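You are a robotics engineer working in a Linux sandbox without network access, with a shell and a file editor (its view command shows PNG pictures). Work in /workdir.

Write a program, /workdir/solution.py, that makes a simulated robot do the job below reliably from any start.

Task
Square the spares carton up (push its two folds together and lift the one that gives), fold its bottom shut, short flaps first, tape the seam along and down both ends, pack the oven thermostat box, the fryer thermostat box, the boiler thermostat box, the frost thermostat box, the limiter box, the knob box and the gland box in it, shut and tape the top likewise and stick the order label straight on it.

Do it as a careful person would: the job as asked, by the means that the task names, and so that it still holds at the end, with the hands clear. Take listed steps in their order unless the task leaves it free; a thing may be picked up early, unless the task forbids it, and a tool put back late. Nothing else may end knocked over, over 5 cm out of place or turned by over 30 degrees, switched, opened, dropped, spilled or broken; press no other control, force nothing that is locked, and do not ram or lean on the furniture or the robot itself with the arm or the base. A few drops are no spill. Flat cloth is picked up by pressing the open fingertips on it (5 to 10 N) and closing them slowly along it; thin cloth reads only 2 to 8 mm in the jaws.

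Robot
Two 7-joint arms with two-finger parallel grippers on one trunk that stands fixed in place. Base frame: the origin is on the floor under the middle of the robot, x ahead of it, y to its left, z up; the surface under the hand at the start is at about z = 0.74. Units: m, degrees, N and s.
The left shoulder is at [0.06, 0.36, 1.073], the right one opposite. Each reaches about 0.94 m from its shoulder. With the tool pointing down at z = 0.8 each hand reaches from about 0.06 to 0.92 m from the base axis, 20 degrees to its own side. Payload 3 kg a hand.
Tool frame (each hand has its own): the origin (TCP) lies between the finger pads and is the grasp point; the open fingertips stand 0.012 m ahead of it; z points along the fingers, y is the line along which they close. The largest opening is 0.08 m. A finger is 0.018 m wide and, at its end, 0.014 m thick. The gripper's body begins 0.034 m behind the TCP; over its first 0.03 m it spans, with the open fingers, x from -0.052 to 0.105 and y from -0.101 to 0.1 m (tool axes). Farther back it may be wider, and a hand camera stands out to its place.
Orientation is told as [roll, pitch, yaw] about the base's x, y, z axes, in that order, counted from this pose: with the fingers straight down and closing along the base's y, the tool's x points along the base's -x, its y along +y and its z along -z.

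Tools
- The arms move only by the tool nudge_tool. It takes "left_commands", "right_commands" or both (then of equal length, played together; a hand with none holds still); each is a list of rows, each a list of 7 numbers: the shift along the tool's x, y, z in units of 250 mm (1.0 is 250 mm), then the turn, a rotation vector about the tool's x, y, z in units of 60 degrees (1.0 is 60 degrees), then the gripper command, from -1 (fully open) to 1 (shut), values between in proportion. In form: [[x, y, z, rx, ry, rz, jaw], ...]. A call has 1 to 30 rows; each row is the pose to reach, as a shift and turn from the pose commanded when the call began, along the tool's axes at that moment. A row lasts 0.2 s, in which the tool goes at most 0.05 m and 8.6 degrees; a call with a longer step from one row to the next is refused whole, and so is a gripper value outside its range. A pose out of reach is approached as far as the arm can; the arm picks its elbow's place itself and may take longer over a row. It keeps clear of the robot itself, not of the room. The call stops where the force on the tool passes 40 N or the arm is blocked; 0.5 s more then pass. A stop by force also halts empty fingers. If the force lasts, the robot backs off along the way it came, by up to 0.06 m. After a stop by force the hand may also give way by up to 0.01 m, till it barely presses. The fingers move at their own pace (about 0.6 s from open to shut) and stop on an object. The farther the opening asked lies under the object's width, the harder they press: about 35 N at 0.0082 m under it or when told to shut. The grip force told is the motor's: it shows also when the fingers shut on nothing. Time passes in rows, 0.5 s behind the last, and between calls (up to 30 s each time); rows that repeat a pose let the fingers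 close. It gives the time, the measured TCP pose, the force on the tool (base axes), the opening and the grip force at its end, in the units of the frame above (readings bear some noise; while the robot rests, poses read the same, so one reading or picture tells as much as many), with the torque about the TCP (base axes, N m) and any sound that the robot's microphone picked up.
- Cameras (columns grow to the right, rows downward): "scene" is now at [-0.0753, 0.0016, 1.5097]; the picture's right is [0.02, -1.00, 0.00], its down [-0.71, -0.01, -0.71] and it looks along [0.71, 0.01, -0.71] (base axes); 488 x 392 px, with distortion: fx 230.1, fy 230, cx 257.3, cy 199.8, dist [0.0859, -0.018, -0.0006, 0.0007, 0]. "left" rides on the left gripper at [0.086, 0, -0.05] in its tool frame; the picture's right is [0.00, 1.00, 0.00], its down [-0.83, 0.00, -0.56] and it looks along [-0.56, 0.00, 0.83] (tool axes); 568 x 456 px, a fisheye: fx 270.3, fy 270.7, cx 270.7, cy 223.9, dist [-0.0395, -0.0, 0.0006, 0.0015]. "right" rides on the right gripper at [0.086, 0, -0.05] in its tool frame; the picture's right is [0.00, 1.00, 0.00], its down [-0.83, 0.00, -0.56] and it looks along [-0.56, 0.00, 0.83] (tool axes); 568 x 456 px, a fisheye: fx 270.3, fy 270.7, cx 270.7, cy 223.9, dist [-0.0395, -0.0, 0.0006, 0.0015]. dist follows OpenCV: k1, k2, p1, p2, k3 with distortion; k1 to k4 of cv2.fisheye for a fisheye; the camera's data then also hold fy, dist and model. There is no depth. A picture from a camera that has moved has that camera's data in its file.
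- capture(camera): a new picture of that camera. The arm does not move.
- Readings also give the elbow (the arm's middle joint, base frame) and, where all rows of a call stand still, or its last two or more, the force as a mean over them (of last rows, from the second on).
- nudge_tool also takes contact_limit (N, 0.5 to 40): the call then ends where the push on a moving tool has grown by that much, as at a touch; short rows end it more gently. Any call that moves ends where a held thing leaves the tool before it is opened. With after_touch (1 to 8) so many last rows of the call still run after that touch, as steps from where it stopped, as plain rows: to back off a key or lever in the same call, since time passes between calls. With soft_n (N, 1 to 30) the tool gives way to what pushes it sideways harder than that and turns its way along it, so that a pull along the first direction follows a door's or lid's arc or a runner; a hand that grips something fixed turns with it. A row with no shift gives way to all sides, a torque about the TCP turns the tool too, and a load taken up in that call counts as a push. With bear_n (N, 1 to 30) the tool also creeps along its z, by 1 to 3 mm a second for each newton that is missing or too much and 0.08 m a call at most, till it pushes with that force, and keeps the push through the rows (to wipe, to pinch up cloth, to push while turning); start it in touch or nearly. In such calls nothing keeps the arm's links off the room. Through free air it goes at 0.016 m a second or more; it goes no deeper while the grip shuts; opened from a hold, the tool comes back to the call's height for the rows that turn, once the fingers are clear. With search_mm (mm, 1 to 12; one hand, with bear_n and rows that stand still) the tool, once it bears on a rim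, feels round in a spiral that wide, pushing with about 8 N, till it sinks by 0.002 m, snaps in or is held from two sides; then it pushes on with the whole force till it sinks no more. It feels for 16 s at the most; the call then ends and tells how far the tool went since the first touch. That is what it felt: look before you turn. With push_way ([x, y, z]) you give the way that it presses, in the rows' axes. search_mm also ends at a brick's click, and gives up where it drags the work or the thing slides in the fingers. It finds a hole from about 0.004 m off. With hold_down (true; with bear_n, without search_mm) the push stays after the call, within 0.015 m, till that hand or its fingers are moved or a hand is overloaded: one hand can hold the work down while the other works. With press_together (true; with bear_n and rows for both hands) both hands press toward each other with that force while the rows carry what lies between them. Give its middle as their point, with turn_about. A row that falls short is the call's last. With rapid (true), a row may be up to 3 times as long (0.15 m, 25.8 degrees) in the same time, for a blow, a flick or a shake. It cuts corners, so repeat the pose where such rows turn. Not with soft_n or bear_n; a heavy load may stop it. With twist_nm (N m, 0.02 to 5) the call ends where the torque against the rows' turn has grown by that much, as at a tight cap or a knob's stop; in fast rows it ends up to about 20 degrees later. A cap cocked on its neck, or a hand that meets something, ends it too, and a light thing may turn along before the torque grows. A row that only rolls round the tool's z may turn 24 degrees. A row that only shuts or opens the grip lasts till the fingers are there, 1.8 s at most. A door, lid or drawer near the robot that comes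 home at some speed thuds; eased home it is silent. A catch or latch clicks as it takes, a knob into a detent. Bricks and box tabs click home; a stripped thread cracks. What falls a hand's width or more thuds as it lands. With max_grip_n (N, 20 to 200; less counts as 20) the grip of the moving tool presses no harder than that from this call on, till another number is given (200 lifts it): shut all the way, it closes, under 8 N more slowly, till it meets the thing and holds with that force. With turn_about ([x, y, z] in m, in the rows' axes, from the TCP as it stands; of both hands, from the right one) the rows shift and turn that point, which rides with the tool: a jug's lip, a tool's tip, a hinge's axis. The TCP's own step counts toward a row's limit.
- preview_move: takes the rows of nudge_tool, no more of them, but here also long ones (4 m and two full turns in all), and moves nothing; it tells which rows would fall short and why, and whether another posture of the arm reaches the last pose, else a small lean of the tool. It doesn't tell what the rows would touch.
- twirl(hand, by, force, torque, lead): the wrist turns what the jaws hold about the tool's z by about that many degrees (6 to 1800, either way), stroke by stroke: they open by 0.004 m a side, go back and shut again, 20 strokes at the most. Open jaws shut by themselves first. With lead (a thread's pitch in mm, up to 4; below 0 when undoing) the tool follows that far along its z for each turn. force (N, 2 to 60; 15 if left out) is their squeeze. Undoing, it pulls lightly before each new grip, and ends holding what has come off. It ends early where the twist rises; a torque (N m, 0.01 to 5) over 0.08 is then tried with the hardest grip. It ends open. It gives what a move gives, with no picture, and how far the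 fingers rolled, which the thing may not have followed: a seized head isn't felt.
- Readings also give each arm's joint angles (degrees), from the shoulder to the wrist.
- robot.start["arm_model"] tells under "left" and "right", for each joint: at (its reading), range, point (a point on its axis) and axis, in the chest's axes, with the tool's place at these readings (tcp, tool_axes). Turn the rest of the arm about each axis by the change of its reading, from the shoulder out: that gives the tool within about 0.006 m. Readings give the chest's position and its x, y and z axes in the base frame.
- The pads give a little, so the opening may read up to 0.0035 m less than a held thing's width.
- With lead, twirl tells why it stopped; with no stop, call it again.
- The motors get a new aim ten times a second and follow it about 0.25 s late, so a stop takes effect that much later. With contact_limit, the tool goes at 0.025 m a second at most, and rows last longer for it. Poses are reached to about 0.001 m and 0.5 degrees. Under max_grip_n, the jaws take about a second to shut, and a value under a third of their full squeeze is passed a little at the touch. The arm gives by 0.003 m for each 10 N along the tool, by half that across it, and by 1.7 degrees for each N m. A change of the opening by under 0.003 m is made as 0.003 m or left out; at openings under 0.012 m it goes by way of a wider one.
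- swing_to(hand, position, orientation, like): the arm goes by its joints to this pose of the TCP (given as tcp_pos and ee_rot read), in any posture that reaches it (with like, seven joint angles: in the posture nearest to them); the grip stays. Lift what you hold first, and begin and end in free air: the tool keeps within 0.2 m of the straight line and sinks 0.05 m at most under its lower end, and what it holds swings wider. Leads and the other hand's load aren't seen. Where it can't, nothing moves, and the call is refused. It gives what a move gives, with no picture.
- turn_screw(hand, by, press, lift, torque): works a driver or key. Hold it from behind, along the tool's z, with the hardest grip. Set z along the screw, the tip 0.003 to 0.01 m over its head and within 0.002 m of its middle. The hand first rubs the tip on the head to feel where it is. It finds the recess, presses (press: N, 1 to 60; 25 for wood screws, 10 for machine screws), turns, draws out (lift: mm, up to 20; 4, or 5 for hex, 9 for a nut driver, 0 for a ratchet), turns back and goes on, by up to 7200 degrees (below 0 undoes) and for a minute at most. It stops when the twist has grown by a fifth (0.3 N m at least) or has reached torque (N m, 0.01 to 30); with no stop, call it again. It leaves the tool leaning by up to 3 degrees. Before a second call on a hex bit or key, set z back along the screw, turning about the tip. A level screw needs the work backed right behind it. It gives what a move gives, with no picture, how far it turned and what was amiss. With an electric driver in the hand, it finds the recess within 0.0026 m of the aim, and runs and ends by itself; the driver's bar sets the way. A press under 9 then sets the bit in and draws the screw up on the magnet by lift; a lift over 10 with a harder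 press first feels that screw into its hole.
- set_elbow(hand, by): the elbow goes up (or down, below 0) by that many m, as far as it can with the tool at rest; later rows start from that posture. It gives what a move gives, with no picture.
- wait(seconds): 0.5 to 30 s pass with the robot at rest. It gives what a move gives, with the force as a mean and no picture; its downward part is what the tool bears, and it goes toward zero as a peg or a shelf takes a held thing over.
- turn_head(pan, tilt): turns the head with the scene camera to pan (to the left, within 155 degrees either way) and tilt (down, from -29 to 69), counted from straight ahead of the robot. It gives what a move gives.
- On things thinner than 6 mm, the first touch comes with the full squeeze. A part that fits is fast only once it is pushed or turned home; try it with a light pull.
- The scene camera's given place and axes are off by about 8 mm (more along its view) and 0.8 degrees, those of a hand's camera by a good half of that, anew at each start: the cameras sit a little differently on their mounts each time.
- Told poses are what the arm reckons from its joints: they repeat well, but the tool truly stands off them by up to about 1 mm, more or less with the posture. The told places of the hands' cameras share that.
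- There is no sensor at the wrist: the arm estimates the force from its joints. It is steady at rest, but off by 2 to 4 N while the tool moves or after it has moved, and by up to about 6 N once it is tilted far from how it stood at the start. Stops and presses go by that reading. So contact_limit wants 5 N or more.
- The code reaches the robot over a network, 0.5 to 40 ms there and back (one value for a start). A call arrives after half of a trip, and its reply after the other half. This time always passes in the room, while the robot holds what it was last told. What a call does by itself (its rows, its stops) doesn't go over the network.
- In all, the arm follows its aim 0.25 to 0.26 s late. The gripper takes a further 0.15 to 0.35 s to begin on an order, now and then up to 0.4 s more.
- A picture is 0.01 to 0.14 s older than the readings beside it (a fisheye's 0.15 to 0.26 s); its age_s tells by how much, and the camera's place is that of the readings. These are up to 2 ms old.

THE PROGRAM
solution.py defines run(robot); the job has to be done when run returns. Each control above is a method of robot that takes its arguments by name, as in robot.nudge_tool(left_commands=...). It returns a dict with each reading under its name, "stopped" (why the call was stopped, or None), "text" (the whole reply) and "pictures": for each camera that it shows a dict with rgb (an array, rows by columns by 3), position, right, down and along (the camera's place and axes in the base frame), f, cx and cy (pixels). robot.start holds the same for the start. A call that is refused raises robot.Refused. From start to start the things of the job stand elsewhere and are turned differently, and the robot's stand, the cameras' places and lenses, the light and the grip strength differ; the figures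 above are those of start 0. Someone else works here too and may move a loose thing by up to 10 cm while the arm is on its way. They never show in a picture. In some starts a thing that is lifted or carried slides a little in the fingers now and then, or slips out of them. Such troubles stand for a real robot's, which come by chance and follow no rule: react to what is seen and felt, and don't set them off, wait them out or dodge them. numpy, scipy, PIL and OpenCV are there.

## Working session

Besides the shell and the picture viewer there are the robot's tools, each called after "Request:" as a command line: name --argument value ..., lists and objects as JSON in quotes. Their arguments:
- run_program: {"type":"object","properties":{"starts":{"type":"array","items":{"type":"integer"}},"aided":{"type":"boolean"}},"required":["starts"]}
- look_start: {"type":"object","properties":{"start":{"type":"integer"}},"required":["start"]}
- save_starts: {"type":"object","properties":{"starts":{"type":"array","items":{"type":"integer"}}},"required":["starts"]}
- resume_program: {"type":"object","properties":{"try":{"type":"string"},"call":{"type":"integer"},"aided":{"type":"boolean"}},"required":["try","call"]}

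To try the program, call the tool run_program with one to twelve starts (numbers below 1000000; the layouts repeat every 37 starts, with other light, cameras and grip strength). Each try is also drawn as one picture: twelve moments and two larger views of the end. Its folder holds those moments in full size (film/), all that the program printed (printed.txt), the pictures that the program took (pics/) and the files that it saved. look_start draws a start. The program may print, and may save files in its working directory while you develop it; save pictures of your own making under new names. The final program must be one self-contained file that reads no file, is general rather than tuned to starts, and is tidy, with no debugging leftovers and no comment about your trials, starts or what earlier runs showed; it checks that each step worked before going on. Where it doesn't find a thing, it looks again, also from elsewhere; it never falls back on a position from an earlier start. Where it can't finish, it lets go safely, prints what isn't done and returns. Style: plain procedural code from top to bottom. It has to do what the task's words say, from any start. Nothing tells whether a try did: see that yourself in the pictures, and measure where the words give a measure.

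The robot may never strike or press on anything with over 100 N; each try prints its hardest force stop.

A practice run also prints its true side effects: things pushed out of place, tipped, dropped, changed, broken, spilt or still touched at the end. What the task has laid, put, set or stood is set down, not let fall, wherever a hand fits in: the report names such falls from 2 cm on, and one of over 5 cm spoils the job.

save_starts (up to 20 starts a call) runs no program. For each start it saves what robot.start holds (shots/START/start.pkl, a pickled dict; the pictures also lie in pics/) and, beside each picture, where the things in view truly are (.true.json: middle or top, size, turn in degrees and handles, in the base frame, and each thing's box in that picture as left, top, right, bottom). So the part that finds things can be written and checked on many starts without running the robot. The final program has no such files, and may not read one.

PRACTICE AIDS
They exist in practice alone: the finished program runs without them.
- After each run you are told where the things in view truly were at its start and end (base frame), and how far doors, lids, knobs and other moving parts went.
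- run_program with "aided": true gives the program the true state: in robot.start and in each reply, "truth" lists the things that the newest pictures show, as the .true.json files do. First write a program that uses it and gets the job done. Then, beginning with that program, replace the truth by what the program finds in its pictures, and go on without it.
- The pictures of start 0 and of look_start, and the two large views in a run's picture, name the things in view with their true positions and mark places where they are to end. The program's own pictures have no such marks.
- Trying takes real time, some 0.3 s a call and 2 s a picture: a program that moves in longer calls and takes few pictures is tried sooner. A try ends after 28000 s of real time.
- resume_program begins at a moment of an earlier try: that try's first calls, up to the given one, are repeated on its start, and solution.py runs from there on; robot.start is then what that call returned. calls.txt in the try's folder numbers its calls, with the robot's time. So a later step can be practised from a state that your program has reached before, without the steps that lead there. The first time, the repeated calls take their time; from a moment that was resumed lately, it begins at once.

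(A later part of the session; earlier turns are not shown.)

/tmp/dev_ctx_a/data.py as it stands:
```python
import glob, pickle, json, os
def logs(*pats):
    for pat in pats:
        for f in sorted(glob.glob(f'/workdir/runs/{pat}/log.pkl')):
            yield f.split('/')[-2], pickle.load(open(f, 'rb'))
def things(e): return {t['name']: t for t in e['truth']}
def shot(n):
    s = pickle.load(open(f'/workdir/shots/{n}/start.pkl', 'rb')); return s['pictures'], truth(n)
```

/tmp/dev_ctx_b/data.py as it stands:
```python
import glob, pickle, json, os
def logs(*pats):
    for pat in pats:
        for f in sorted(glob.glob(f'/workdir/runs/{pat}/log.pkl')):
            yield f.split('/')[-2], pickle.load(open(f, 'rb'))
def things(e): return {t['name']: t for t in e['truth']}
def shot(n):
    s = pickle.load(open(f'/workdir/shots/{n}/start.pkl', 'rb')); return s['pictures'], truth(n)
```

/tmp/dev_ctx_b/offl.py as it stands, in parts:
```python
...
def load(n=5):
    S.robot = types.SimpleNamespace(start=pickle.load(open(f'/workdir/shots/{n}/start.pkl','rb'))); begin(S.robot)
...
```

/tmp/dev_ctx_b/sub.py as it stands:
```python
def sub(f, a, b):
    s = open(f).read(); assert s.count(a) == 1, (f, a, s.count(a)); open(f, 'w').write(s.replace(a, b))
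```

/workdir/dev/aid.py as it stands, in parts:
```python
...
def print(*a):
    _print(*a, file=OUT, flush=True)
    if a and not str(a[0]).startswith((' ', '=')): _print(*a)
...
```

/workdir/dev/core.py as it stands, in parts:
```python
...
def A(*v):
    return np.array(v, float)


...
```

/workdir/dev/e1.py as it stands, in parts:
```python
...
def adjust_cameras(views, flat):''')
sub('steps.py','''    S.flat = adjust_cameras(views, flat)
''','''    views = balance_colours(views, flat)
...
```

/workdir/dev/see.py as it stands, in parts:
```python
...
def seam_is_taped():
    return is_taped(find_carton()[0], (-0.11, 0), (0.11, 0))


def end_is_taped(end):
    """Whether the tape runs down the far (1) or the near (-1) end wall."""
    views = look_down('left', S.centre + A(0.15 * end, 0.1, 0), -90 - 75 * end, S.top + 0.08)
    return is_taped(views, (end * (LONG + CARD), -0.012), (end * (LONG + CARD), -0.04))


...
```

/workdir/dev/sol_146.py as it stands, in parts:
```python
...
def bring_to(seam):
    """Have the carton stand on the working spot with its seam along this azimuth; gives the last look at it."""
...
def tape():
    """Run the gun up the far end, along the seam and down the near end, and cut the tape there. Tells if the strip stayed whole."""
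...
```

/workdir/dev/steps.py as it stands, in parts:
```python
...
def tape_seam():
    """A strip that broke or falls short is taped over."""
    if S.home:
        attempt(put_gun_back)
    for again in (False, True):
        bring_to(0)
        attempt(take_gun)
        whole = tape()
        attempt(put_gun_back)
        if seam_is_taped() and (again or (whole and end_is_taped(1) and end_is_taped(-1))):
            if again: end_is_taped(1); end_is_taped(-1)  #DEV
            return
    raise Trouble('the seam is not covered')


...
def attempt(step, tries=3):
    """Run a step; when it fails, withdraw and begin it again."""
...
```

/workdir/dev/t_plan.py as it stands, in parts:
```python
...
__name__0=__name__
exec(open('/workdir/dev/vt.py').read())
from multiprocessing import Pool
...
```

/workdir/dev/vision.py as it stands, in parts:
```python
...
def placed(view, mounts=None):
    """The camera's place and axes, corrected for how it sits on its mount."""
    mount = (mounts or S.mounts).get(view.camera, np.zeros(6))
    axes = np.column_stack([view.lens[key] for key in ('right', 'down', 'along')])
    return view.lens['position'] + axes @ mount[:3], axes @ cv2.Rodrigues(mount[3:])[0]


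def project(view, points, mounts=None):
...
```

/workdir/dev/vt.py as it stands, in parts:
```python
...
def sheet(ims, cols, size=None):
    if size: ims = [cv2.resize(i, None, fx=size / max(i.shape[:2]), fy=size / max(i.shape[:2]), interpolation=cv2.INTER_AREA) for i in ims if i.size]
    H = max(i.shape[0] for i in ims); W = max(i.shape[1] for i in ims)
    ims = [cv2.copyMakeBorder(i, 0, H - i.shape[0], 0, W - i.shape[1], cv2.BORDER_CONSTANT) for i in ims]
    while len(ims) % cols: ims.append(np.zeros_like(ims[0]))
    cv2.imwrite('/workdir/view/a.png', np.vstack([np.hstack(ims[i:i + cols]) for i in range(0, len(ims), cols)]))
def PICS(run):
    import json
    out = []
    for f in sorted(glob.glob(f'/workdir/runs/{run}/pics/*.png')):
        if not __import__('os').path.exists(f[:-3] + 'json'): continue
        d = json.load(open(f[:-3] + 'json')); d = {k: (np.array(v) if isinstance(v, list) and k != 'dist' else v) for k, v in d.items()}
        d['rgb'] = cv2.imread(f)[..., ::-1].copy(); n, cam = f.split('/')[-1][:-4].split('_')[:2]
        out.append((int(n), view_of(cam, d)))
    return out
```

```bash
cd /workdir/dev; cat > chk_final.py <<'E'
import sys
exec(open('/workdir/dev/vt.py').read())
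what, runs = sys.argv[1], sys.argv[2:]
ims = []
for run in runs:
    P = PICS(run); L = [(n, v) for n, v in P]
    import os
    cams = {int(f[:3]): f[4:-4] for f in os.listdir(f'/workdir/runs/{run}/pics') if f.endswith('.png') and f[:3].isdigit()}
    def im(n, v, c=None):
        i = v.lens['rgb'][..., ::-1].copy(); i = np.clip(255 * (i / 255.0) ** 0.75, 0, 255).astype(np.uint8)
        if c is not None:
            u = project(v, np.array([c]))[0].astype(int); h = c_half
            i = cv2.getRectSubPix(i, (2 * h, 2 * h), (float(u[0]), float(u[1])))
        i = cv2.resize(i, (250, 250), interpolation=cv2.INTER_CUBIC); cv2.putText(i, f'{run[-3:]}/{n}', (3, 14), 0, 0.5, (0, 255, 255), 1); return i
    left = [(n, v) for n, v in L if cams[n] == 'left' and n]
    print(run, [(n, np.round(v.lens['position'], 2).tolist()) for n, v in left[-9:]]) if what == 'list' else None
    if what == 'end':
        c_half = 150; ims.append(im(*left[-1]))
sheet(ims, 4) if ims else None
E
python3 chk_final.py list 146_start452 146_start455; python3 chk_final.py end 146_start45{2,3,4,5,6,7,9} 146_start46{0,1,2,3}
```

```text
146_start452 [(509, [0.63, 0.4, 1.09]), (513, [0.51, 0.03, 1.11]), (516, [0.51, 0.13, 1.11]), (518, [0.63, 0.4, 1.09]), (534, [0.6, 0.03, 1.11]), (550, [0.63, 0.4, 1.09]), (554, [0.51, 0.03, 1.11]), (561, [0.63, 0.4, 1.09]), (565, [0.51, 0.03, 1.11])]
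146_start455 [(556, [0.64, 0.35, 1.1]), (560, [0.51, -0.02, 1.11]), (563, [0.51, 0.07, 1.11]), (565, [0.64, 0.35, 1.1]), (581, [0.6, -0.02, 1.11]), (596, [0.64, 0.35, 1.1]), (600, [0.51, -0.02, 1.11]), (609, [0.64, 0.35, 1.1]), (614, [0.51, -0.02, 1.11])]
```

View /workdir/view/a.png

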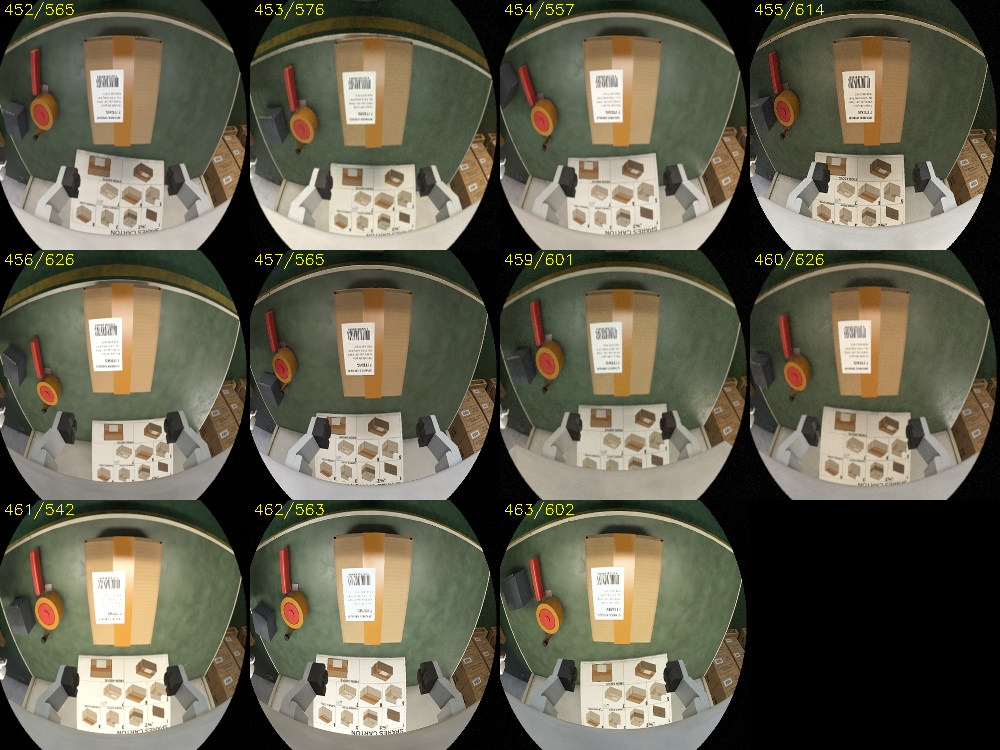

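```bash
cd /workdir/runs/146_start458; python3 -c "
import cv2,numpy as np
a=[cv2.resize(cv2.imread(f'pics/{n}.png'),None,fx=1.1,fy=1.1) for n in ('473_left','480_right')]
cv2.imwrite('/workdir/view/b.png',np.hstack(a))"; ls pics | grep left | grep png | tr '\n' ' '
```

```text
000_left.png 006_left.png 010_left.png 015_left.png 020_left.png 046_left.png 050_left.png 067_left.png 088_left.png 117_left.png 120_left.png 127_left.png 139_left.png 151_left.png 154_left.png 163_left.png 185_left.png 228_left.png 234_left.png 238_left.png 241_left.png 258_left.png 268_left.png 277_left.png 280_left.png 284_left.png 287_left.png 300_left.png 303_left.png 320_left.png 338_left.png 356_left.png 374_left.png 391_left.png 407_left.png 424_left.png 435_left.png 445_left.png 448_left.png 457_left.png 473_left.png 491_left.png 
```

View /workdir/view/b.png

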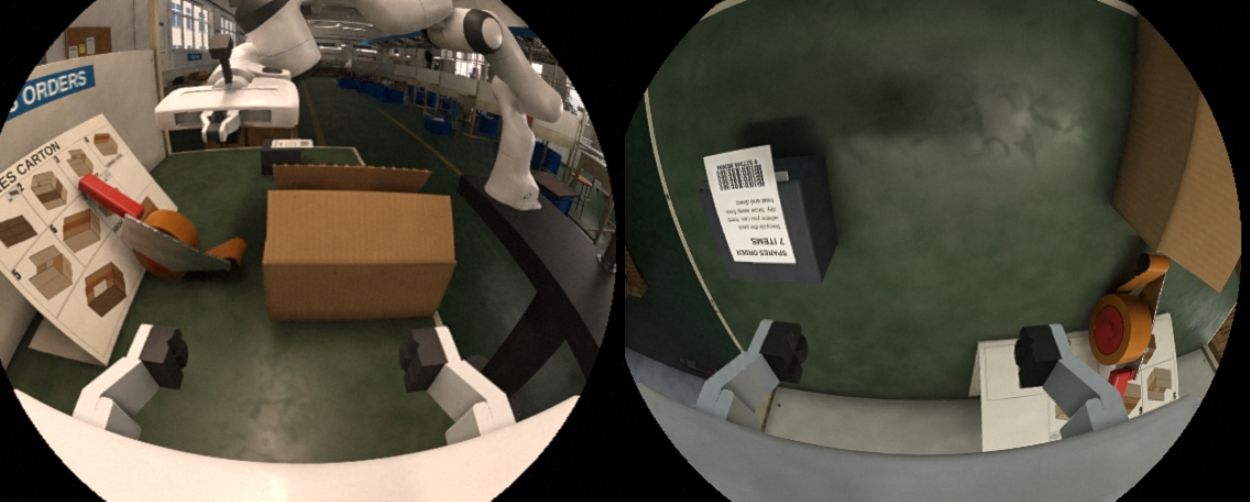

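```bash
cd /workdir/dev; grep -n "def end_is_taped" -A16 see.py | cut -c1-170; cat > chk_final.py <<'E'
import sys, os
exec(open('/workdir/dev/vt.py').read())
what, runs = sys.argv[1], sys.argv[2:]
ims = []
for run in runs:
    P = PICS(run)
    cams = {int(f[:3]): f[4:-4] for f in os.listdir(f'/workdir/runs/{run}/pics') if f.endswith('.png') and f[:3].isdigit()}
    def im(n, v, c=None, h=70, size=160):
        i = v.lens['rgb'][..., ::-1].copy(); i = np.clip(255 * (i / 255.0) ** 0.75, 0, 255).astype(np.uint8)
        if c is not None:
            u = project(v, np.array([c]))[0]
            i = cv2.getRectSubPix(i, (2 * h, 2 * h), (float(u[0]), float(u[1])))
        i = cv2.resize(i, (size, size), interpolation=cv2.INTER_CUBIC); cv2.putText(i, f'{run[-3:]}/{n}', (3, 12), 0, 0.42, (0, 255, 255), 1); return i
    left = [(n, v) for n, v in P if n and cams[n] == 'left']
    if what == 'list': print(run, [(n, cams[n][0], np.round(v.lens['position'], 2).tolist()) for n, v in P if n > 200 and cams[n] != 'scene'])
E
python3 chk_final.py list 146_start452
```

```text
122:def end_is_taped(end):
123-    """Whether the tape runs down the far (1) or the near (-1) end wall."""
124-    views = look_down('left', S.centre + A(0.15 * end, 0.1, 0), -90 - 75 * end, S.top + 0.08)
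125-    return is_taped(views, (end * (LONG + CARD), -0.012), (end * (LONG + CARD), -0.04))
126-
127-
128-def box_model(name, size, depth=1.0):
129-    """A box's outline down to a share of its height, for its sides may be too dark to show its colour."""
130-    return lambda v: [Prism(BOXES[name][0], block(v, v[2], A(1, 1, depth) * size, TABLE + (1 - depth) * size[2]), None)]
131-
132-
133-def in_the_open(view, place):
134-    """Whether what is seen at this place stands out on the dark table, and is no part of the carton or of the tape gun."""
135-    gun = Block(S.gun[0] + rot(Z, S.gun[1]) @ A(0.042, 0.017, 0), S.gun[1], (0.307, 0.125, 0.058))
136-    carton, p = packing_carton() if S.top else flat_block(), at(place, TABLE + 0.03)
137-    rings = p + A(0.018, 0.06)[:, None, None] * np.array([way(angle) for angle in range(0, 360, 30)])
138-    inner, outer = np.median(sample(view.hsv[..., 2], project(view, rings)), axis=1)
146_start452 [(210, 'r', [0.57, -0.26, 1.02]), (212, 'l', [0.63, 0.4, 1.09]), (213, 'r', [0.64, -0.32, 1.09]), (218, 'l', [0.85, 0.17, 1.06]), (223, 'l', [0.4, 0.16, 1.06]), (225, 'l', [0.63, 0.4, 1.09]), (226, 'r', [0.64, -0.32, 1.09]), (243, 'l', [0.63, 0.4, 1.1]), (244, 'r', [0.64, -0.32, 1.09]), (252, 'l', [0.63, 0.4, 1.09]), (253, 'r', [0.64, -0.32, 1.09]), (260, 'l', [0.63, 0.4, 1.09]), (261, 'r', [0.64, -0.32, 1.09]), (263, 'l', [0.63, 0.4, 1.09]), (265, 'r', [0.64, -0.32, 1.09]), (269, 'l', [0.51, 0.32, 1.19]), (272, 'l', [0.81, 0.51, 0.92]), (281, 'l', [0.51, 0.32, 1.19]), (284, 'l', [0.89, 0.55, 0.92]), (289, 'r', [0.64, -0.32, 1.09]), (301, 'l', [0.63, 0.34, 0.91]), (307, 'r', [0.64, -0.32, 1.09]), (322, 'l', [0.74, 0.39, 0.92]), (327, 'r', [0.64, -0.32, 1.09]), (339, 'l', [0.59, 0.61, 0.91]), (344, 'r', [0.64, -0.32, 1.09]), (355, 'l', [0.54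, 0.48, 0.91]), (360, 'r', [0.64, -0.32, 1.09]), (372, 'l', [0.69, 0.65, 0.92]), (377, 'r', [0.64, -0.32, 1.09]), (388, 'l', [0.8, 0.35, 0.9]), (393, 'r', [0.64, -0.32, 1.09]), (404, 'l', [0.63, 0.4, 1.09]), (405, 'r', [0.64, -0.32, 1.09]), (415, 'l', [0.63, 0.4, 1.09]), (416, 'r', [0.64, -0.32, 1.09]), (427, 'l', [0.63, 0.4, 1.1]), (428, 'r', [0.64, -0.32, 1.1]), (430, 'l', [0.63, 0.4, 1.09]), (431, 'r', [0.64, -0.32, 1.1]), (438, 'l', [0.63, 0.4, 1.09]), (439, 'r', [0.64, -0.32, 1.09]), (442, 'r', [0.57, -0.26, 1.02]), (453, 'l', [0.71, 0.39, 1.06]), (494, 'r', [0.57, -0.26, 1.02]), (497, 'l', [0.63, 0.4, 1.09]), (498, 'r', [0.64, -0.32, 1.1]), (503, 'l', [0.85, 0.17, 0.97]), (507, 'l', [0.4, 0.16, 0.98]), (509, 'l', [0.63, 0.4, 1.09]), (510, 'r', [0.64, -0.32, 1.1]), (513, 'l', [0.51, 0.03, 1.11]), (516, 'l', [0.51, 0.13, 1.11]), (518, 'l', [0.63, 0.4, 1.09]), (519, 'r', [0.64, -0.32, 1.1]), (522, 'r', [0.61, -0.43, 1.03]), (534, 'l', [0.6, 0.03, 1.11]), (550, 'l', [0.63, 0.4, 1.09]), (551, 'r', [0.64, -0.32, 1.09]), (554, 'l', [0.51, 0.03, 1.11]), (561, 'l', [0.63, 0.4, 1.09]), (562, 'r', [0.64, -0.32, 1.09]), (565, 'l', [0.51, 0.03, 1.11])]
```

```bash
cd /workdir/dev; cat >> chk_final.py <<'E'
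    if what == 'tails':
        pos = lambda v: v.lens['position']
        far = [(n, v) for n, v in left if n > 150 and abs(pos(v)[0] - 0.85) < 0.025 and pos(v)[2] > 0.95 and pos(v)[1] < 0.25]
        near_ = [(n, v) for n, v in left if n > 150 and abs(pos(v)[0] - 0.40) < 0.025 and pos(v)[2] > 0.95 and pos(v)[1] < 0.25]
        print(run, [n for n, _ in far], [n for n, _ in near_])
        for hi in (True, False):
            for grp, x in ((far, 0.759), (near_, 0.511)):
                g = [(n, v) for n, v in grp if (pos(v)[2] > 1.02) == hi]
                if g: n, v = g[-1]; ims.append(im(n, v, A(x, pos(v)[1] - 0.125, (0.929 if hi else 0.845) - 0.025), 110))
                else: ims.append(np.zeros((160, 160, 3), np.uint8))
    if what == 'inside':
        sc = [(n, v) for n, v in P if cams[n] == 'scene' and n > 250]
        n0 = sc[-1][0]
        for cam in ('left', 'right'):
            n, v = next((n, v) for n, v in P if n > n0 and cams[n] == cam and abs(v.lens['position'][0] - 0.635) < 0.03 and v.lens['position'][2] > 1.05)
            ims.append(im(n, v, A(0.635, v.lens['position'][1] - 0.36 * (1 if cam == 'left' else -1), 0.81), 75, 210))
sheet(ims, 8 if what == 'tails' else 6) if ims else None
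E
python3 chk_final.py tails 146_start45{2,3,4,5,6,7,9} 146_start46{0,1,2,3}; cp /workdir/view/a.png /workdir/view/b.png;  python3 chk_final.py inside 146_start45{2,3,4,5,6,7,9} 146_start46{0,1,2,3}
```

```text
146_start452 [218, 503] [223, 507]
146_start453 [246, 514] [250, 518]
146_start454 [218, 493] [223, 497]
146_start455 [249, 550] [253, 554]
146_start456 [271, 563] [275, 567]
146_start457 [217, 503] [222, 507]
146_start459 [267, 538] [272, 543]
146_start460 [223] [227]
146_start461 [208, 478] [212, 482]
146_start462 [230, 500] [235, 504]
146_start463 [250, 538] [254, 542]
```

View /workdir/view/b.png

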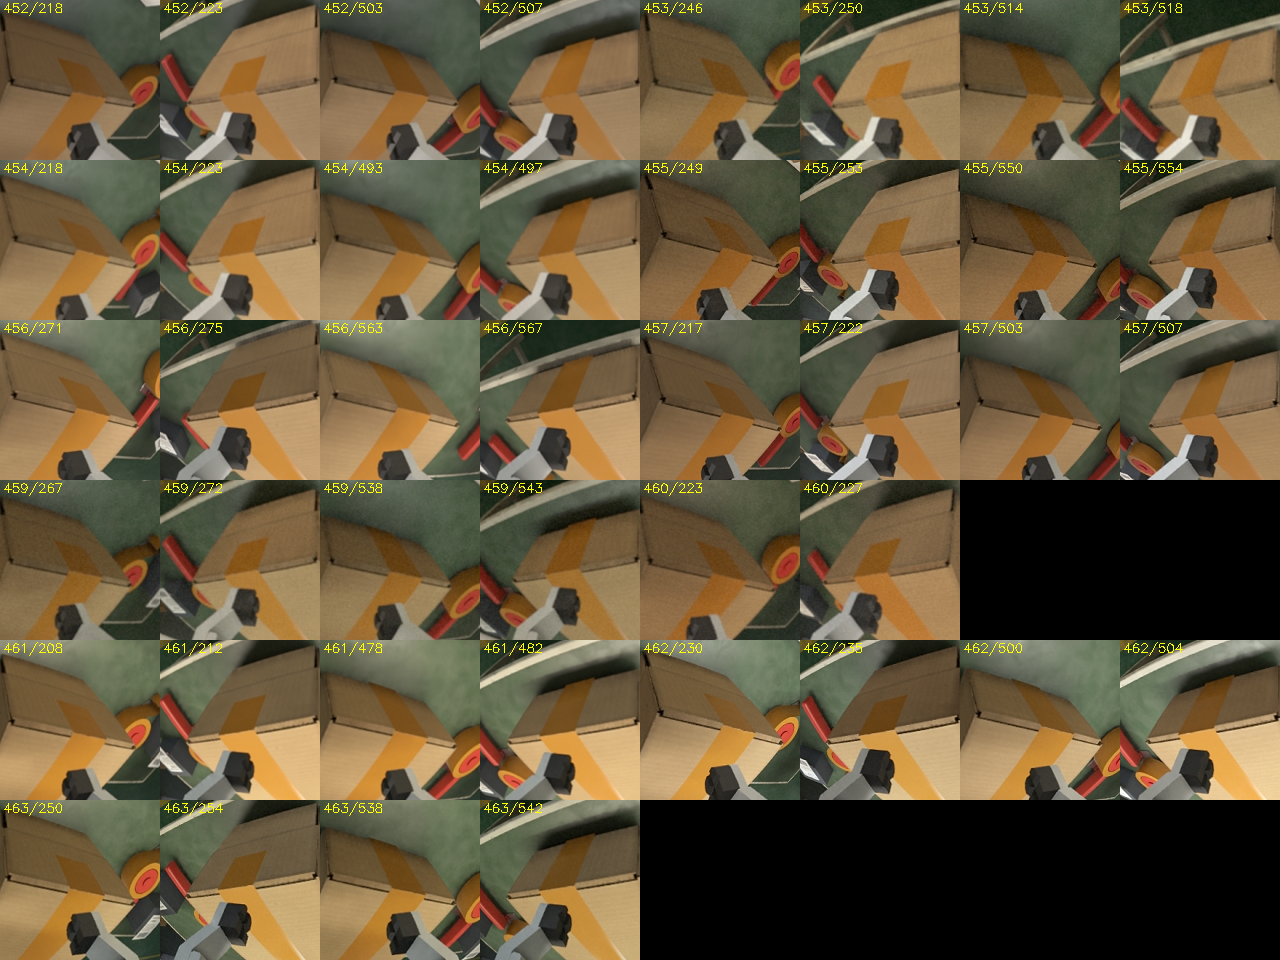

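View /workdir/view/a.png

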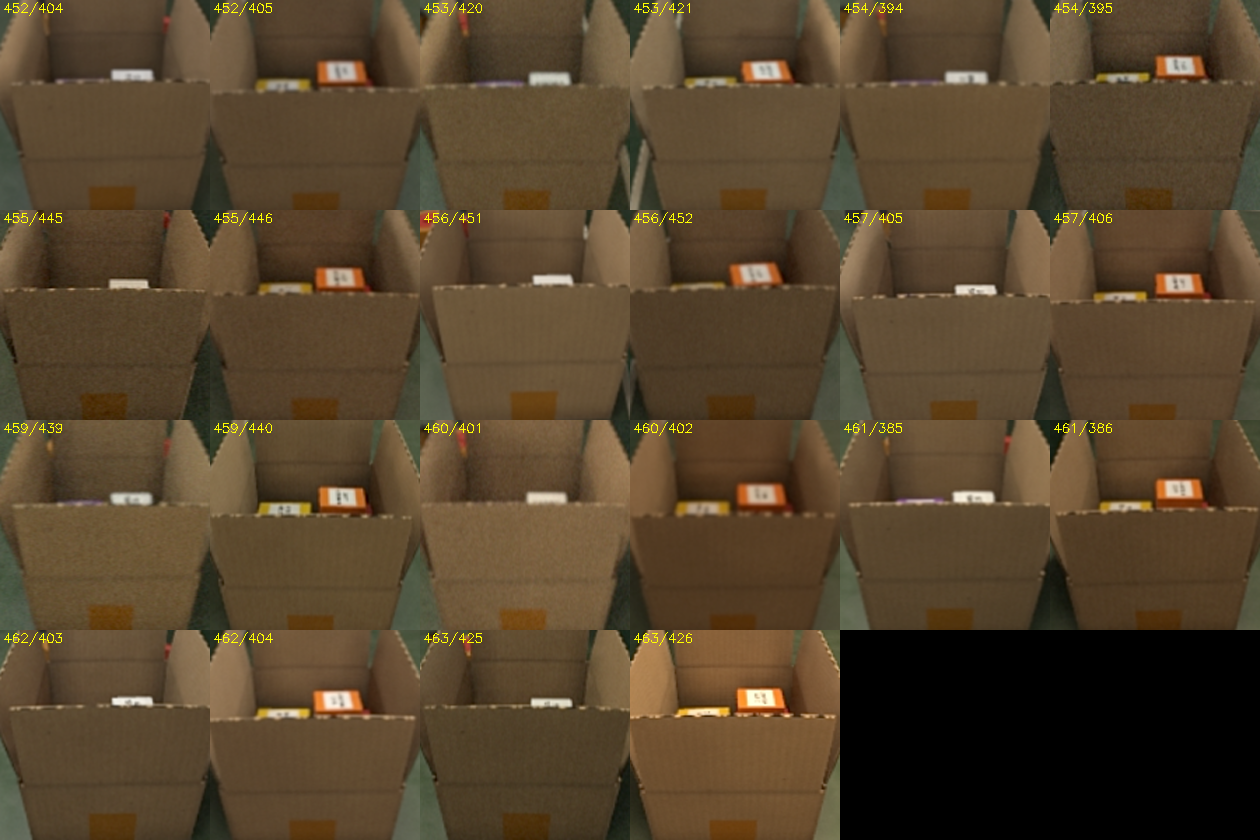

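```bash
cd /workdir/dev; python3 chk_final.py list 146_start460 | tr '(' '\n' | tail -32 | tr '\n' ' '; echo; sed -n 95,126p see.py; for r in /workdir/runs/1{2,3,4}[0-9]_*/log.txt; do grep -h "seam (" $r | grep -v "(-0.11" | sed "s|^|$(basename $(dirname $r)) |"; done > /tmp/ends.txt; wc -l /tmp/ends.txt; awk '{print $5}' /tmp/ends.txt | sort | uniq -c | sort -k2 -n | head -30; awk '$5<0.95' /tmp/ends.txt | head -40
```

```text
427, 'l', [0.63, 0.37, 1.09]),  428, 'r', [0.63, -0.36, 1.09]),  435, 'l', [0.64, 0.37, 1.09]),  436, 'r', [0.64, -0.36, 1.09]),  439, 'r', [0.62, -0.3, 1.02]),  450, 'l', [0.72, 0.35, 1.06]),  489, 'r', [0.62, -0.3, 1.02]),  491, 'l', [0.63, 0.37, 1.09]),  492, 'r', [0.64, -0.36, 1.09]),  494, 'l', [0.63, 0.37, 1.09]),  495, 'r', [0.64, -0.36, 1.09]),  506, 'l', [0.64, 0.37, 1.09]),  507, 'r', [0.64, -0.36, 1.09]),  510, 'r', [0.62, -0.3, 1.02]),  519, 'l', [0.71, 0.35, 1.06]),  564, 'r', [0.62, -0.3, 1.02]),  566, 'l', [0.64, 0.37, 1.09]),  567, 'r', [0.64, -0.36, 1.09]),  569, 'l', [0.64, 0.37, 1.09]),  570, 'r', [0.64, -0.36, 1.09]),  573, 'l', [0.51, -0.0, 1.11]),  576, 'l', [0.51, 0.09, 1.11]),  578, 'l', [0.64, 0.37, 1.09]),  579, 'r', [0.64, -0.36, 1.09]),  582, 'r', [0.61, -0.5, 1.03]),  594, 'l', [0.6, -0.0, 1.11]),  610, 'l', [0.63, 0.37, 1.09]),  611, 'r', [0.64, -0.36, 1.09]),  614, 'l', [0.51, -0.0, 1.11]),  621, 'l', [0.63, 0.37, 1.09]),  622, 'r', [0.64, -0.36, 1.09]),  626, 'l', [0.51, -0.0, 1.11])] 

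def short_flaps_down(views):
    """Whether each side view has an edge where its short flap ends when it lies level."""
    steps = []
    for view in views:
        inn = inward(view.camera, way(S.yaw))
        strip = np.linspace(-0.015, 0.015, 9)[:, None, None] * np.cross(Z, inn) + np.arange(-0.03, 0.02, 0.002)[:, None] * inn
        colours = np.log(sample(view.rgb, project(view, at(S.centre, S.top - 0.002) + (FLAP - LONG) * inn + strip)) + 0.04)
        steps.append(np.median(np.abs(colours[:, 6:] - colours[:, :-6]).max(axis=(1, 2))))
    print('   shorts', np.round(steps, 2))  #DEV
    return min(steps) > 0.4


def is_taped(views, start, end):
    """Whether a line on the carton, from its upper middle along and up, is of a deeper colour than the card on both sides."""
    line = np.linspace(start, end, 23) @ A(way(near(S.yaw, 0, 180)), Z)
    points = at(S.centre, S.top) + line + A(-0.055, -0.01, 0.01, 0.055)[:, None, None] * way(S.yaw + 90)
    depths = [sample(view.hsv[..., 1], project(view, points)) for view in views]
    covered = np.any([depth[1:3].min(0) > np.median(depth[::3]) + 0.08 for depth in depths], axis=0)
    print('   seam', start, covered.mean(), *[f'{d[1:3].min():.2f}/{np.median(d[::3]):.2f}' for d in depths])  #DEV
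    return covered.mean() > 0.85


def seam_is_taped():
    return is_taped(find_carton()[0], (-0.11, 0), (0.11, 0))


def end_is_taped(end):
    """Whether the tape runs down the far (1) or the near (-1) end wall."""
    views = look_down('left', S.centre + A(0.15 * end, 0.1, 0), -90 - 75 * end, S.top + 0.08)
    return is_taped(views, (end * (LONG + CARD), -0.012), (end * (LONG + CARD), -0.04))

268 /tmp/ends.txt
    268 1.0
```

```bash
cd /workdir/dev; PYTHONPATH=. python3 - <<'E'
from sub import sub
sub('steps.py', """    for again in (False, True):
        bring_to(0)
        attempt(take_gun)
        whole = tape()
        attempt(put_gun_back)
        if seam_is_taped() and (again or (whole and end_is_taped(1) and end_is_taped(-1))):
            if again: end_is_taped(1); end_is_taped(-1)  #DEV
            return
""", """    for again in (False, True):
        bring_to(0)
        attempt(take_gun)
        whole = tape()
        attempt(put_gun_back)
        if (whole or again) and seam_is_taped() and end_is_taped(1) and end_is_taped(-1):
            return
""")
E
sed -n 160,207p see.py; grep -n "def patches" -A18 vision.py; grep -n "HUES\|def colour_mask\|def card_mask\|def white_mask" -A7 vision.py | head -90
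cat > t_fall.py <<'E'
import os
exec(open('/workdir/dev/vt.py').read())
ims = []
for run in ('122_start320', '122_start322', '135_start420', '142_start419', '146_start458'):
    P = PICS(run); cams = {int(f[:3]): f[4:-4] for f in os.listdir(f'/workdir/runs/{run}/pics') if f.endswith('.png') and f[:3].isdigit()}
    R_ = [(n, v) for n, v in P if n and cams[n] == 'right'][-7:]
    print(run, [(n, np.round(v.lens['position'], 2).tolist()) for n, v in R_])
    for n, v in R_[-2:]:
        i = v.lens['rgb'][..., ::-1].copy(); i = np.clip(255 * (i / 255.0) ** 0.75, 0, 255).astype(np.uint8); cv2.putText(i, f'{run[-3:]}/{n}', (3, 22), 0, 0.8, (0, 255, 255), 2); ims.append(i)
sheet(ims, 4, 380)
E
python3 t_fall.py
```

```text
    best = dict.fromkeys(names, (least, None))
    for tried, (x, y, yaw) in enumerate(((0.6, 0.32, 0), (0.72, 0.3, -60), (0.55, 0.16, 0), (0.62, 0.5, -100))):
        unsure = [name for name in names if best[name][0] < (0.82 if tried < 2 else 0.62) or not best[name][1]]
        views = look_down('left', A(x, y, 0), yaw) if unsure else []
        for name in unsure:
            best[name] = max(best[name], box_in(views, name, (0.44, 0.97, -0.2, 0.64)), key=lambda found: found[0])
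            chk_box(name, *best[name], 0.005)  #DEV
    for name, (_, box) in best.items():
        need(box, f'the {name} box is not to be seen')
        S.boxes[name] = box


def lying_gun(v):
    """The red hub and handle of the tape gun, for the place of its grip and its turn."""
    hub, handle = (at(v, 0) + rot(Z, v[2]) @ offset for offset in (at(HUB, 0.794), -0.045 * X))
    ring = hub + 0.037 * np.array([way(angle) for angle in range(0, 360, 15)])
    return [Prism('red', np.vstack([ring - 0.003 * Z, ring]), None),
            Prism('red', block(handle, v[2], A(0.13, 0.021, 0.022), 0.76), [(1, 2), (2, 3), (3, 0), (5, 6), (6, 7), (7, 4)])]


def gun_in(views):
    """The place of the gun's grip and its turn, or None."""
    hubs = patches(views, 'red', 0.794, 0.08, (0.44, 0.97, -0.62, 0))
    starts = [(*(hub - 0.082 * way(yaw + 19))[:2], yaw) for hub in hubs for yaw in (0, 12, -12, 24, -24, 36, -36, 48, -48)]
    found = best_fit(views, lying_gun, starts, A(0.02, 0.02, 15), 0.015, 0.95, 0.006)
    if found.share > 0.8:
        chk_gun(found)  #DEV
        return at(found.values, 0), found.values[2]


def handle_in(views):
    """The middle of the gun's handle and the way from there to its roll, whichever side it lies on, or None."""
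    def handle(v):
        corners = block(0 * X, 0, A(0.125, 0.027 + v[5], 0.027 - v[5]), v[5] / 2 - 0.0135)
        return [Prism('red', v[:3] + corners @ (rot(Z, v[3]) @ rot(Y, v[4])).T, None)]

    def roll_seen(yaw):
        points = grid(around(found.values[:3] + 0.12 * way(yaw), 0.06), 0.78, 0.005)
        shown = sample(np.maximum(mask(views[0], 'red'), mask(views[0], 'orange')), project(views[0], points))
        return shown.mean() * (clearance(points.mean((0, 1))[None], [shut_carton()]) > 0)

    tries = product(patches(views, 'red', 0.775, 0.08, (0.42, 1.0, -0.65, 0.15)), (0, -0.03, 0.03), range(0, 180, 20))
    starts = [(*at(p + d * way(yaw), 0.775), yaw, 0, 0) for p, d, yaw in tries]
    found = best_fit(views, handle, starts, A(0.03, 0.03, 0.01, 30, 10, 0.004), 0.02, 0.93, 0.008)
    print('   handle', starts and (mm(found.values[:3]), np.round(found.values[3:] * (1, 1, 1000)), np.round([roll_seen(y) for y in found.values[3] + A(0, 180)], 2)), round(found.share, 2))  #DEV
    if found.share > 0.65:
        return found.values[:3], near(max(found.values[3] + A(0, 180), key=roll_seen), 0)

193:def patches(views, colour, z, size, area, count=3, other=()):
194-    """The middles of the patches of about this size that stand out most in a colour, at height z in an area.
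195-    What has one of the other colours is left out."""
196-    points, match, found = grid(area, z, 0.004), 0, []
197-    for view in views:
198-        uv = project(view, points)
199-        seen = in_sight(view, uv).astype(np.float32)
200-        for paint in other:
201-            seen *= sample(mask(view, paint), uv) < 0.5
202-        shown = seen * sample(mask(view, colour), uv)
203-        inner, outer = (blur(shown, sigma) / (blur(seen, sigma) + 1e-6) for sigma in (size / 0.016, size / 0.006))
204-        match = match + (inner - outer) * blur(seen, size / 0.016)
205-    while len(found) < count and match.max() > 0.06:
206-        found.append(at(points.reshape(-1, 3)[match.argmax()], 0))
207-        match[np.linalg.norm(points - at(found[-1], z), axis=-1) < size] = 0
208-    return found
82:def card_mask(view):
83-    """What is brown, and as brown as the carton in the middle of the table looks in this light; overexposed, it is pale yellow."""
84-    match, uv = matching(view, 10, 48, 0.33), project(view, grid((0.5, 0.8, -0.2, 0.2), TABLE + 0.02, 0.01))
85-    card = sample(view.hsv, uv)[in_sight(view, uv) & (sample(match, uv) > 0.5)]
86-    if len(card) > 10:
87-        offset = view.hsv - np.median(card, axis=0) * np.float32((1, 0.72, 1))
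88-        match = np.minimum(match, np.clip(0.5 + np.minimum((9 - offset[..., 0]) / 6, offset[..., 1] / 0.1), 0, 1))
89-    return np.maximum(match, matching(view, 25, 72, 0.18) * (view.lens['rgb'][..., 0] > 244) * (view.hsv[..., 1] < 0.6))
--
102:def white_mask(view):
103-    """Doublings of brightness; what is overexposed is brighter than it reads."""
104-    return np.log2(view.rgb.min(2) + 0.04) + np.clip(blur(np.float32(view.lens['rgb'].min(2)), 0.6) - 205, 0, 35) / 100
105-
106-
107-def mask(view, colour):
108-    """How well each pixel matches a colour."""
109-    if colour not in view.masks:
122_start320 [(565, [0.62, -0.23, 1.02]), (568, [0.51, -0.36, 1.19]), (571, [0.61, -0.21, 1.19]), (574, [0.47, -0.53, 1.19]), (577, [0.62, -0.05, 1.19]), (580, [0.51, -0.36, 1.19]), (583, [0.7, -0.23, 1.1])]
122_start322 [(247, [0.64, -0.05, 1.1]), (256, [0.57, -0.42, 1.02]), (259, [0.51, -0.36, 1.19]), (262, [0.61, -0.21, 1.19]), (265, [0.47, -0.53, 1.19]), (269, [0.62, -0.13, 1.19]), (272, [0.64, -0.05, 1.1])]
135_start420 [(369, [0.63, -0.01, 1.1]), (377, [0.59, -0.4, 1.02]), (380, [0.51, -0.36, 1.19]), (383, [0.61, -0.21, 1.19]), (386, [0.47, -0.53, 1.19]), (389, [0.62, -0.13, 1.19]), (392, [0.63, -0.01, 1.1])]
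142_start419 [(309, [0.47, -0.53, 1.19]), (317, [0.7, -0.32, 1.02]), (320, [0.51, -0.36, 1.19]), (323, [0.61, -0.21, 1.19]), (326, [0.47, -0.53, 1.19]), (329, [0.63, -0.13, 1.19]), (333, [0.67, -0.12, 1.1])]
146_start458 [(702, [0.62, -0.33, 1.02]), (705, [0.51, -0.36, 1.19]), (708, [0.6, -0.21, 1.19]), (711, [0.47, -0.53, 1.19]), (714, [0.62, -0.13, 1.19]), (717, [0.51, -0.36, 1.19]), (720, [0.67, -0.11, 1.1])]
```

View /workdir/view/a.png

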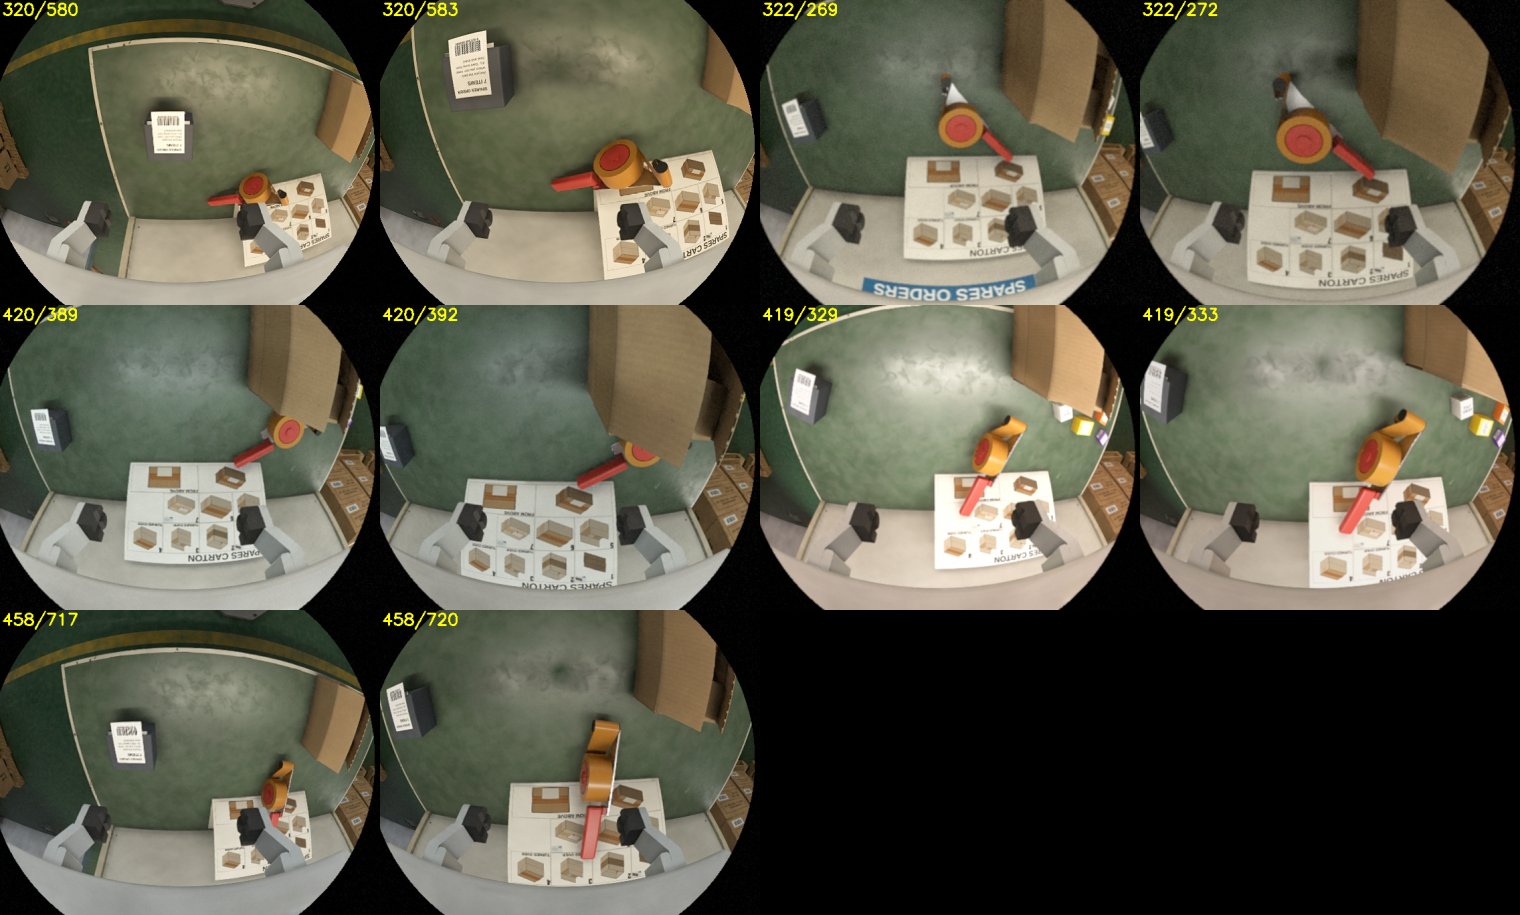

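```bash
cd /workdir/dev; sed -n 60,81p vision.py; sed -n 107,122p vision.py; grep -n "def look_down" -A10 see.py vision.py | cut -c1-160; grep -n "def find_on_right" -A14 see.py | cut -c1-160; grep -n "def grid" -A5 vision.py; python3 - <<'E'
import pickle
for run in ('142_start419','122_start322'):
    L=pickle.load(open(f'/workdir/runs/{run}/log.pkl','rb'))
    k=next(i for i,e in enumerate(L) if e['tag']=='trouble' and e['call']>160)
    print(run, list(L[k]['state'].keys()))
    for i in range(k-2,min(len(L),k+16)):
        e=L[i]; g=[(t['centre'],t['yaw'],t['tilt']) for t in e['truth'] if t['name']=='red tape gun']
        print(i,e['cam'],e['tag'],e['call'],g, e['state']['centre'].round(3))
E
```

```text
        return inside
    return inside & (np.linalg.norm(uv - (view.lens['cx'], view.lens['cy']), axis=-1) < 0.99 * view.lens['f']) & (uv[..., 1] < 0.82 * rows)


def sample(image, uv):
    return cv2.remap(image, uv.astype(np.float32), None, cv2.INTER_LINEAR)


def grid(area, z, step):
    """Points at height z all over an area (x from, to, y from, to)."""
    x, y = np.meshgrid(np.arange(*area[:2], step), np.arange(*area[2:], step))
    return np.stack([x, y, np.full_like(x, z)], -1)


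def matching(view, low, high, pale):
    """How well each pixel keeps to a range of hues and a least saturation, from 0 to 1."""
    hue, saturation, value = np.moveaxis(view.hsv, -1, 0)
    pale = np.minimum(pale, 0.26 * np.percentile(value, 99) / (value + 0.001))  # colours look paler in the glare of a lamp
    margins = [((high - low) / 2 - np.abs(near(hue - (low + high) / 2, 0))) / 6, (saturation - pale) / 0.1, (value - 0.06) / 0.03]
    return np.clip(0.5 + np.min(margins, axis=0), 0, 1).astype(np.float32)


def mask(view, colour):
    """How well each pixel matches a colour."""
    if colour not in view.masks:
        view.masks[colour] = paint_mask(view, colour) if colour in PAINTS else card_mask(view) if colour == 'card' else white_mask(view)
    return view.masks[colour]


def block(centre, yaw, size, z=TABLE):
    """The corners of a block that stands at height z."""
    foot = at(centre, z) + (A((1, -1, 0), (1, 1, 0), (-1, 1, 0), (-1, -1, 0)) * size / 2) @ rot(Z, yaw).T
    return np.vstack([foot, foot + size[2] * Z])


def outline(view, corners):
    """The edges of a prism that bound it in the picture, as pairs of corner numbers."""
    count, eye, middle = len(corners) // 2, placed(view)[0], corners.mean(0)
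vision.py:26:def look_down(hand, p, yaw=0, height=1.14):
vision.py-27-    """The view of an upright hand from above p."""
vision.py-28-    over(hand, p, upright(yaw), 0.08, height=height)
vision.py-29-    grip(hand, 0.08, 1)
vision.py-30-    return look(hand)
vision.py-31-
vision.py-32-
vision.py-33-def placed(view, mounts=None):
vision.py-34-    """The camera's place and axes, corrected for how it sits on its mount."""
vision.py-35-    mount = (mounts or S.mounts).get(view.camera, np.zeros(6))
vision.py-36-    axes = np.column_stack([view.lens[key] for key in ('right', 'down', 'along')])
239:def find_on_right(what, thing_in, views):
240-    """Find a thing in these views, or else by looking down on the right part of the table from other places."""
241-    found = thing_in(views)
242-    for x, y, yaw in ((0.6, -0.36, 0), (0.68, -0.25, -30), (0.55, -0.5, 20)):
243-        found = found or thing_in(look_down('right', A(x, y, 0), yaw))
244-    need(found, f'the {what} is not to be seen')
245-    return found
246-
247-
248-def table_corner(views):
249-    """The table's front left corner, from the pale rim that runs round its top."""
250-    def rim(across, offsets, along, stretch):
251-        points = TABLE * Z + offsets[:, None, None] * across + stretch[:, None] * along
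252-        votes = 0
253-        for view in views:
68:def grid(area, z, step):
69-    """Points at height z all over an area (x from, to, y from, to)."""
70-    x, y = np.meshgrid(np.arange(*area[:2], step), np.arange(*area[2:], step))
71-    return np.stack([x, y, np.full_like(x, z)], -1)
72-
73-
142_start419 ['gains', 'mounts', 'corner', 'flat', 'spot', 'centre', 'yaw', 'top', 'gun', 'label', 'boxes', 'piles', 'home', 'armed']
41 right find_gun 196 [([0.783, -0.333, 0.769], -6.0, 0)] [ 0.635 -0.009  0.   ]
42 scene gun gripped 207 [([0.784, -0.312, 0.769], -6.0, 0)] [ 0.635 -0.009  0.   ]
43 scene trouble 213 [] [ 0.635 -0.009  0.   ]
44 right find_gun 220 [] [ 0.635 -0.009  0.   ]
45 right find_on_right 223 [] [ 0.635 -0.009  0.   ]
46 right find_on_right 226 [] [ 0.635 -0.009  0.   ]
47 right find_on_right 229 [] [ 0.635 -0.009  0.   ]
48 left find_carton 232 [] [ 0.635 -0.009  0.   ]
49 right find_carton 232 [] [ 0.635 -0.009  0.   ]
50 scene turned 235 [] [0.572 0.14  0.   ]
51 right fetch_gun 238 [] [0.572 0.14  0.   ]
52 right fetch_gun 241 [] [0.572 0.14  0.   ]
53 scene trouble 242 [] [0.572 0.14  0.   ]
54 right find_gun 249 [] [0.572 0.14  0.   ]
55 right find_on_right 252 [] [0.572 0.14  0.   ]
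56 right find_on_right 255 [] [0.572 0.14  0.   ]
57 right find_on_right 258 [] [0.572 0.14  0.   ]
58 right fetch_gun 261 [] [0.572 0.14  0.   ]
122_start322 ['gains', 'mounts', 'corner', 'flat', 'spot', 'centre', 'yaw', 'top', 'gun', 'label', 'boxes', 'piles', 'home', 'armed']
34 right find_gun 152 [([0.656, -0.391, 0.769], 3.0, 0)] [ 0.634 -0.01   0.   ]
35 scene gun gripped 157 [([0.656, -0.391, 0.769], 4.0, 0)] [ 0.634 -0.01   0.   ]
36 scene trouble 161 [] [ 0.634 -0.01   0.   ]
37 right find_gun 168 [] [ 0.634 -0.01   0.   ]
38 right find_on_right 171 [] [ 0.634 -0.01   0.   ]
39 right find_on_right 174 [] [ 0.634 -0.01   0.   ]
40 right find_on_right 177 [] [ 0.634 -0.01   0.   ]
41 left find_carton 180 [] [ 0.634 -0.01   0.   ]
42 right find_carton 180 [] [ 0.634 -0.01   0.   ]
43 scene turned 183 [] [0.629 0.14  0.   ]
44 right fetch_gun 186 [] [0.629 0.14  0.   ]
45 right fetch_gun 189 [] [0.629 0.14  0.   ]
46 scene trouble 190 [] [0.629 0.14  0.   ]
47 right find_gun 197 [] [0.629 0.14  0.   ]
48 right find_on_right 200 [] [0.629 0.14  0.   ]
49 right find_on_right 203 [] [0.629 0.14  0.   ]
50 right find_on_right 206 [] [0.629 0.14  0.   ]
51 right fetch_gun 209 [] [0.629 0.14  0.   ]
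```

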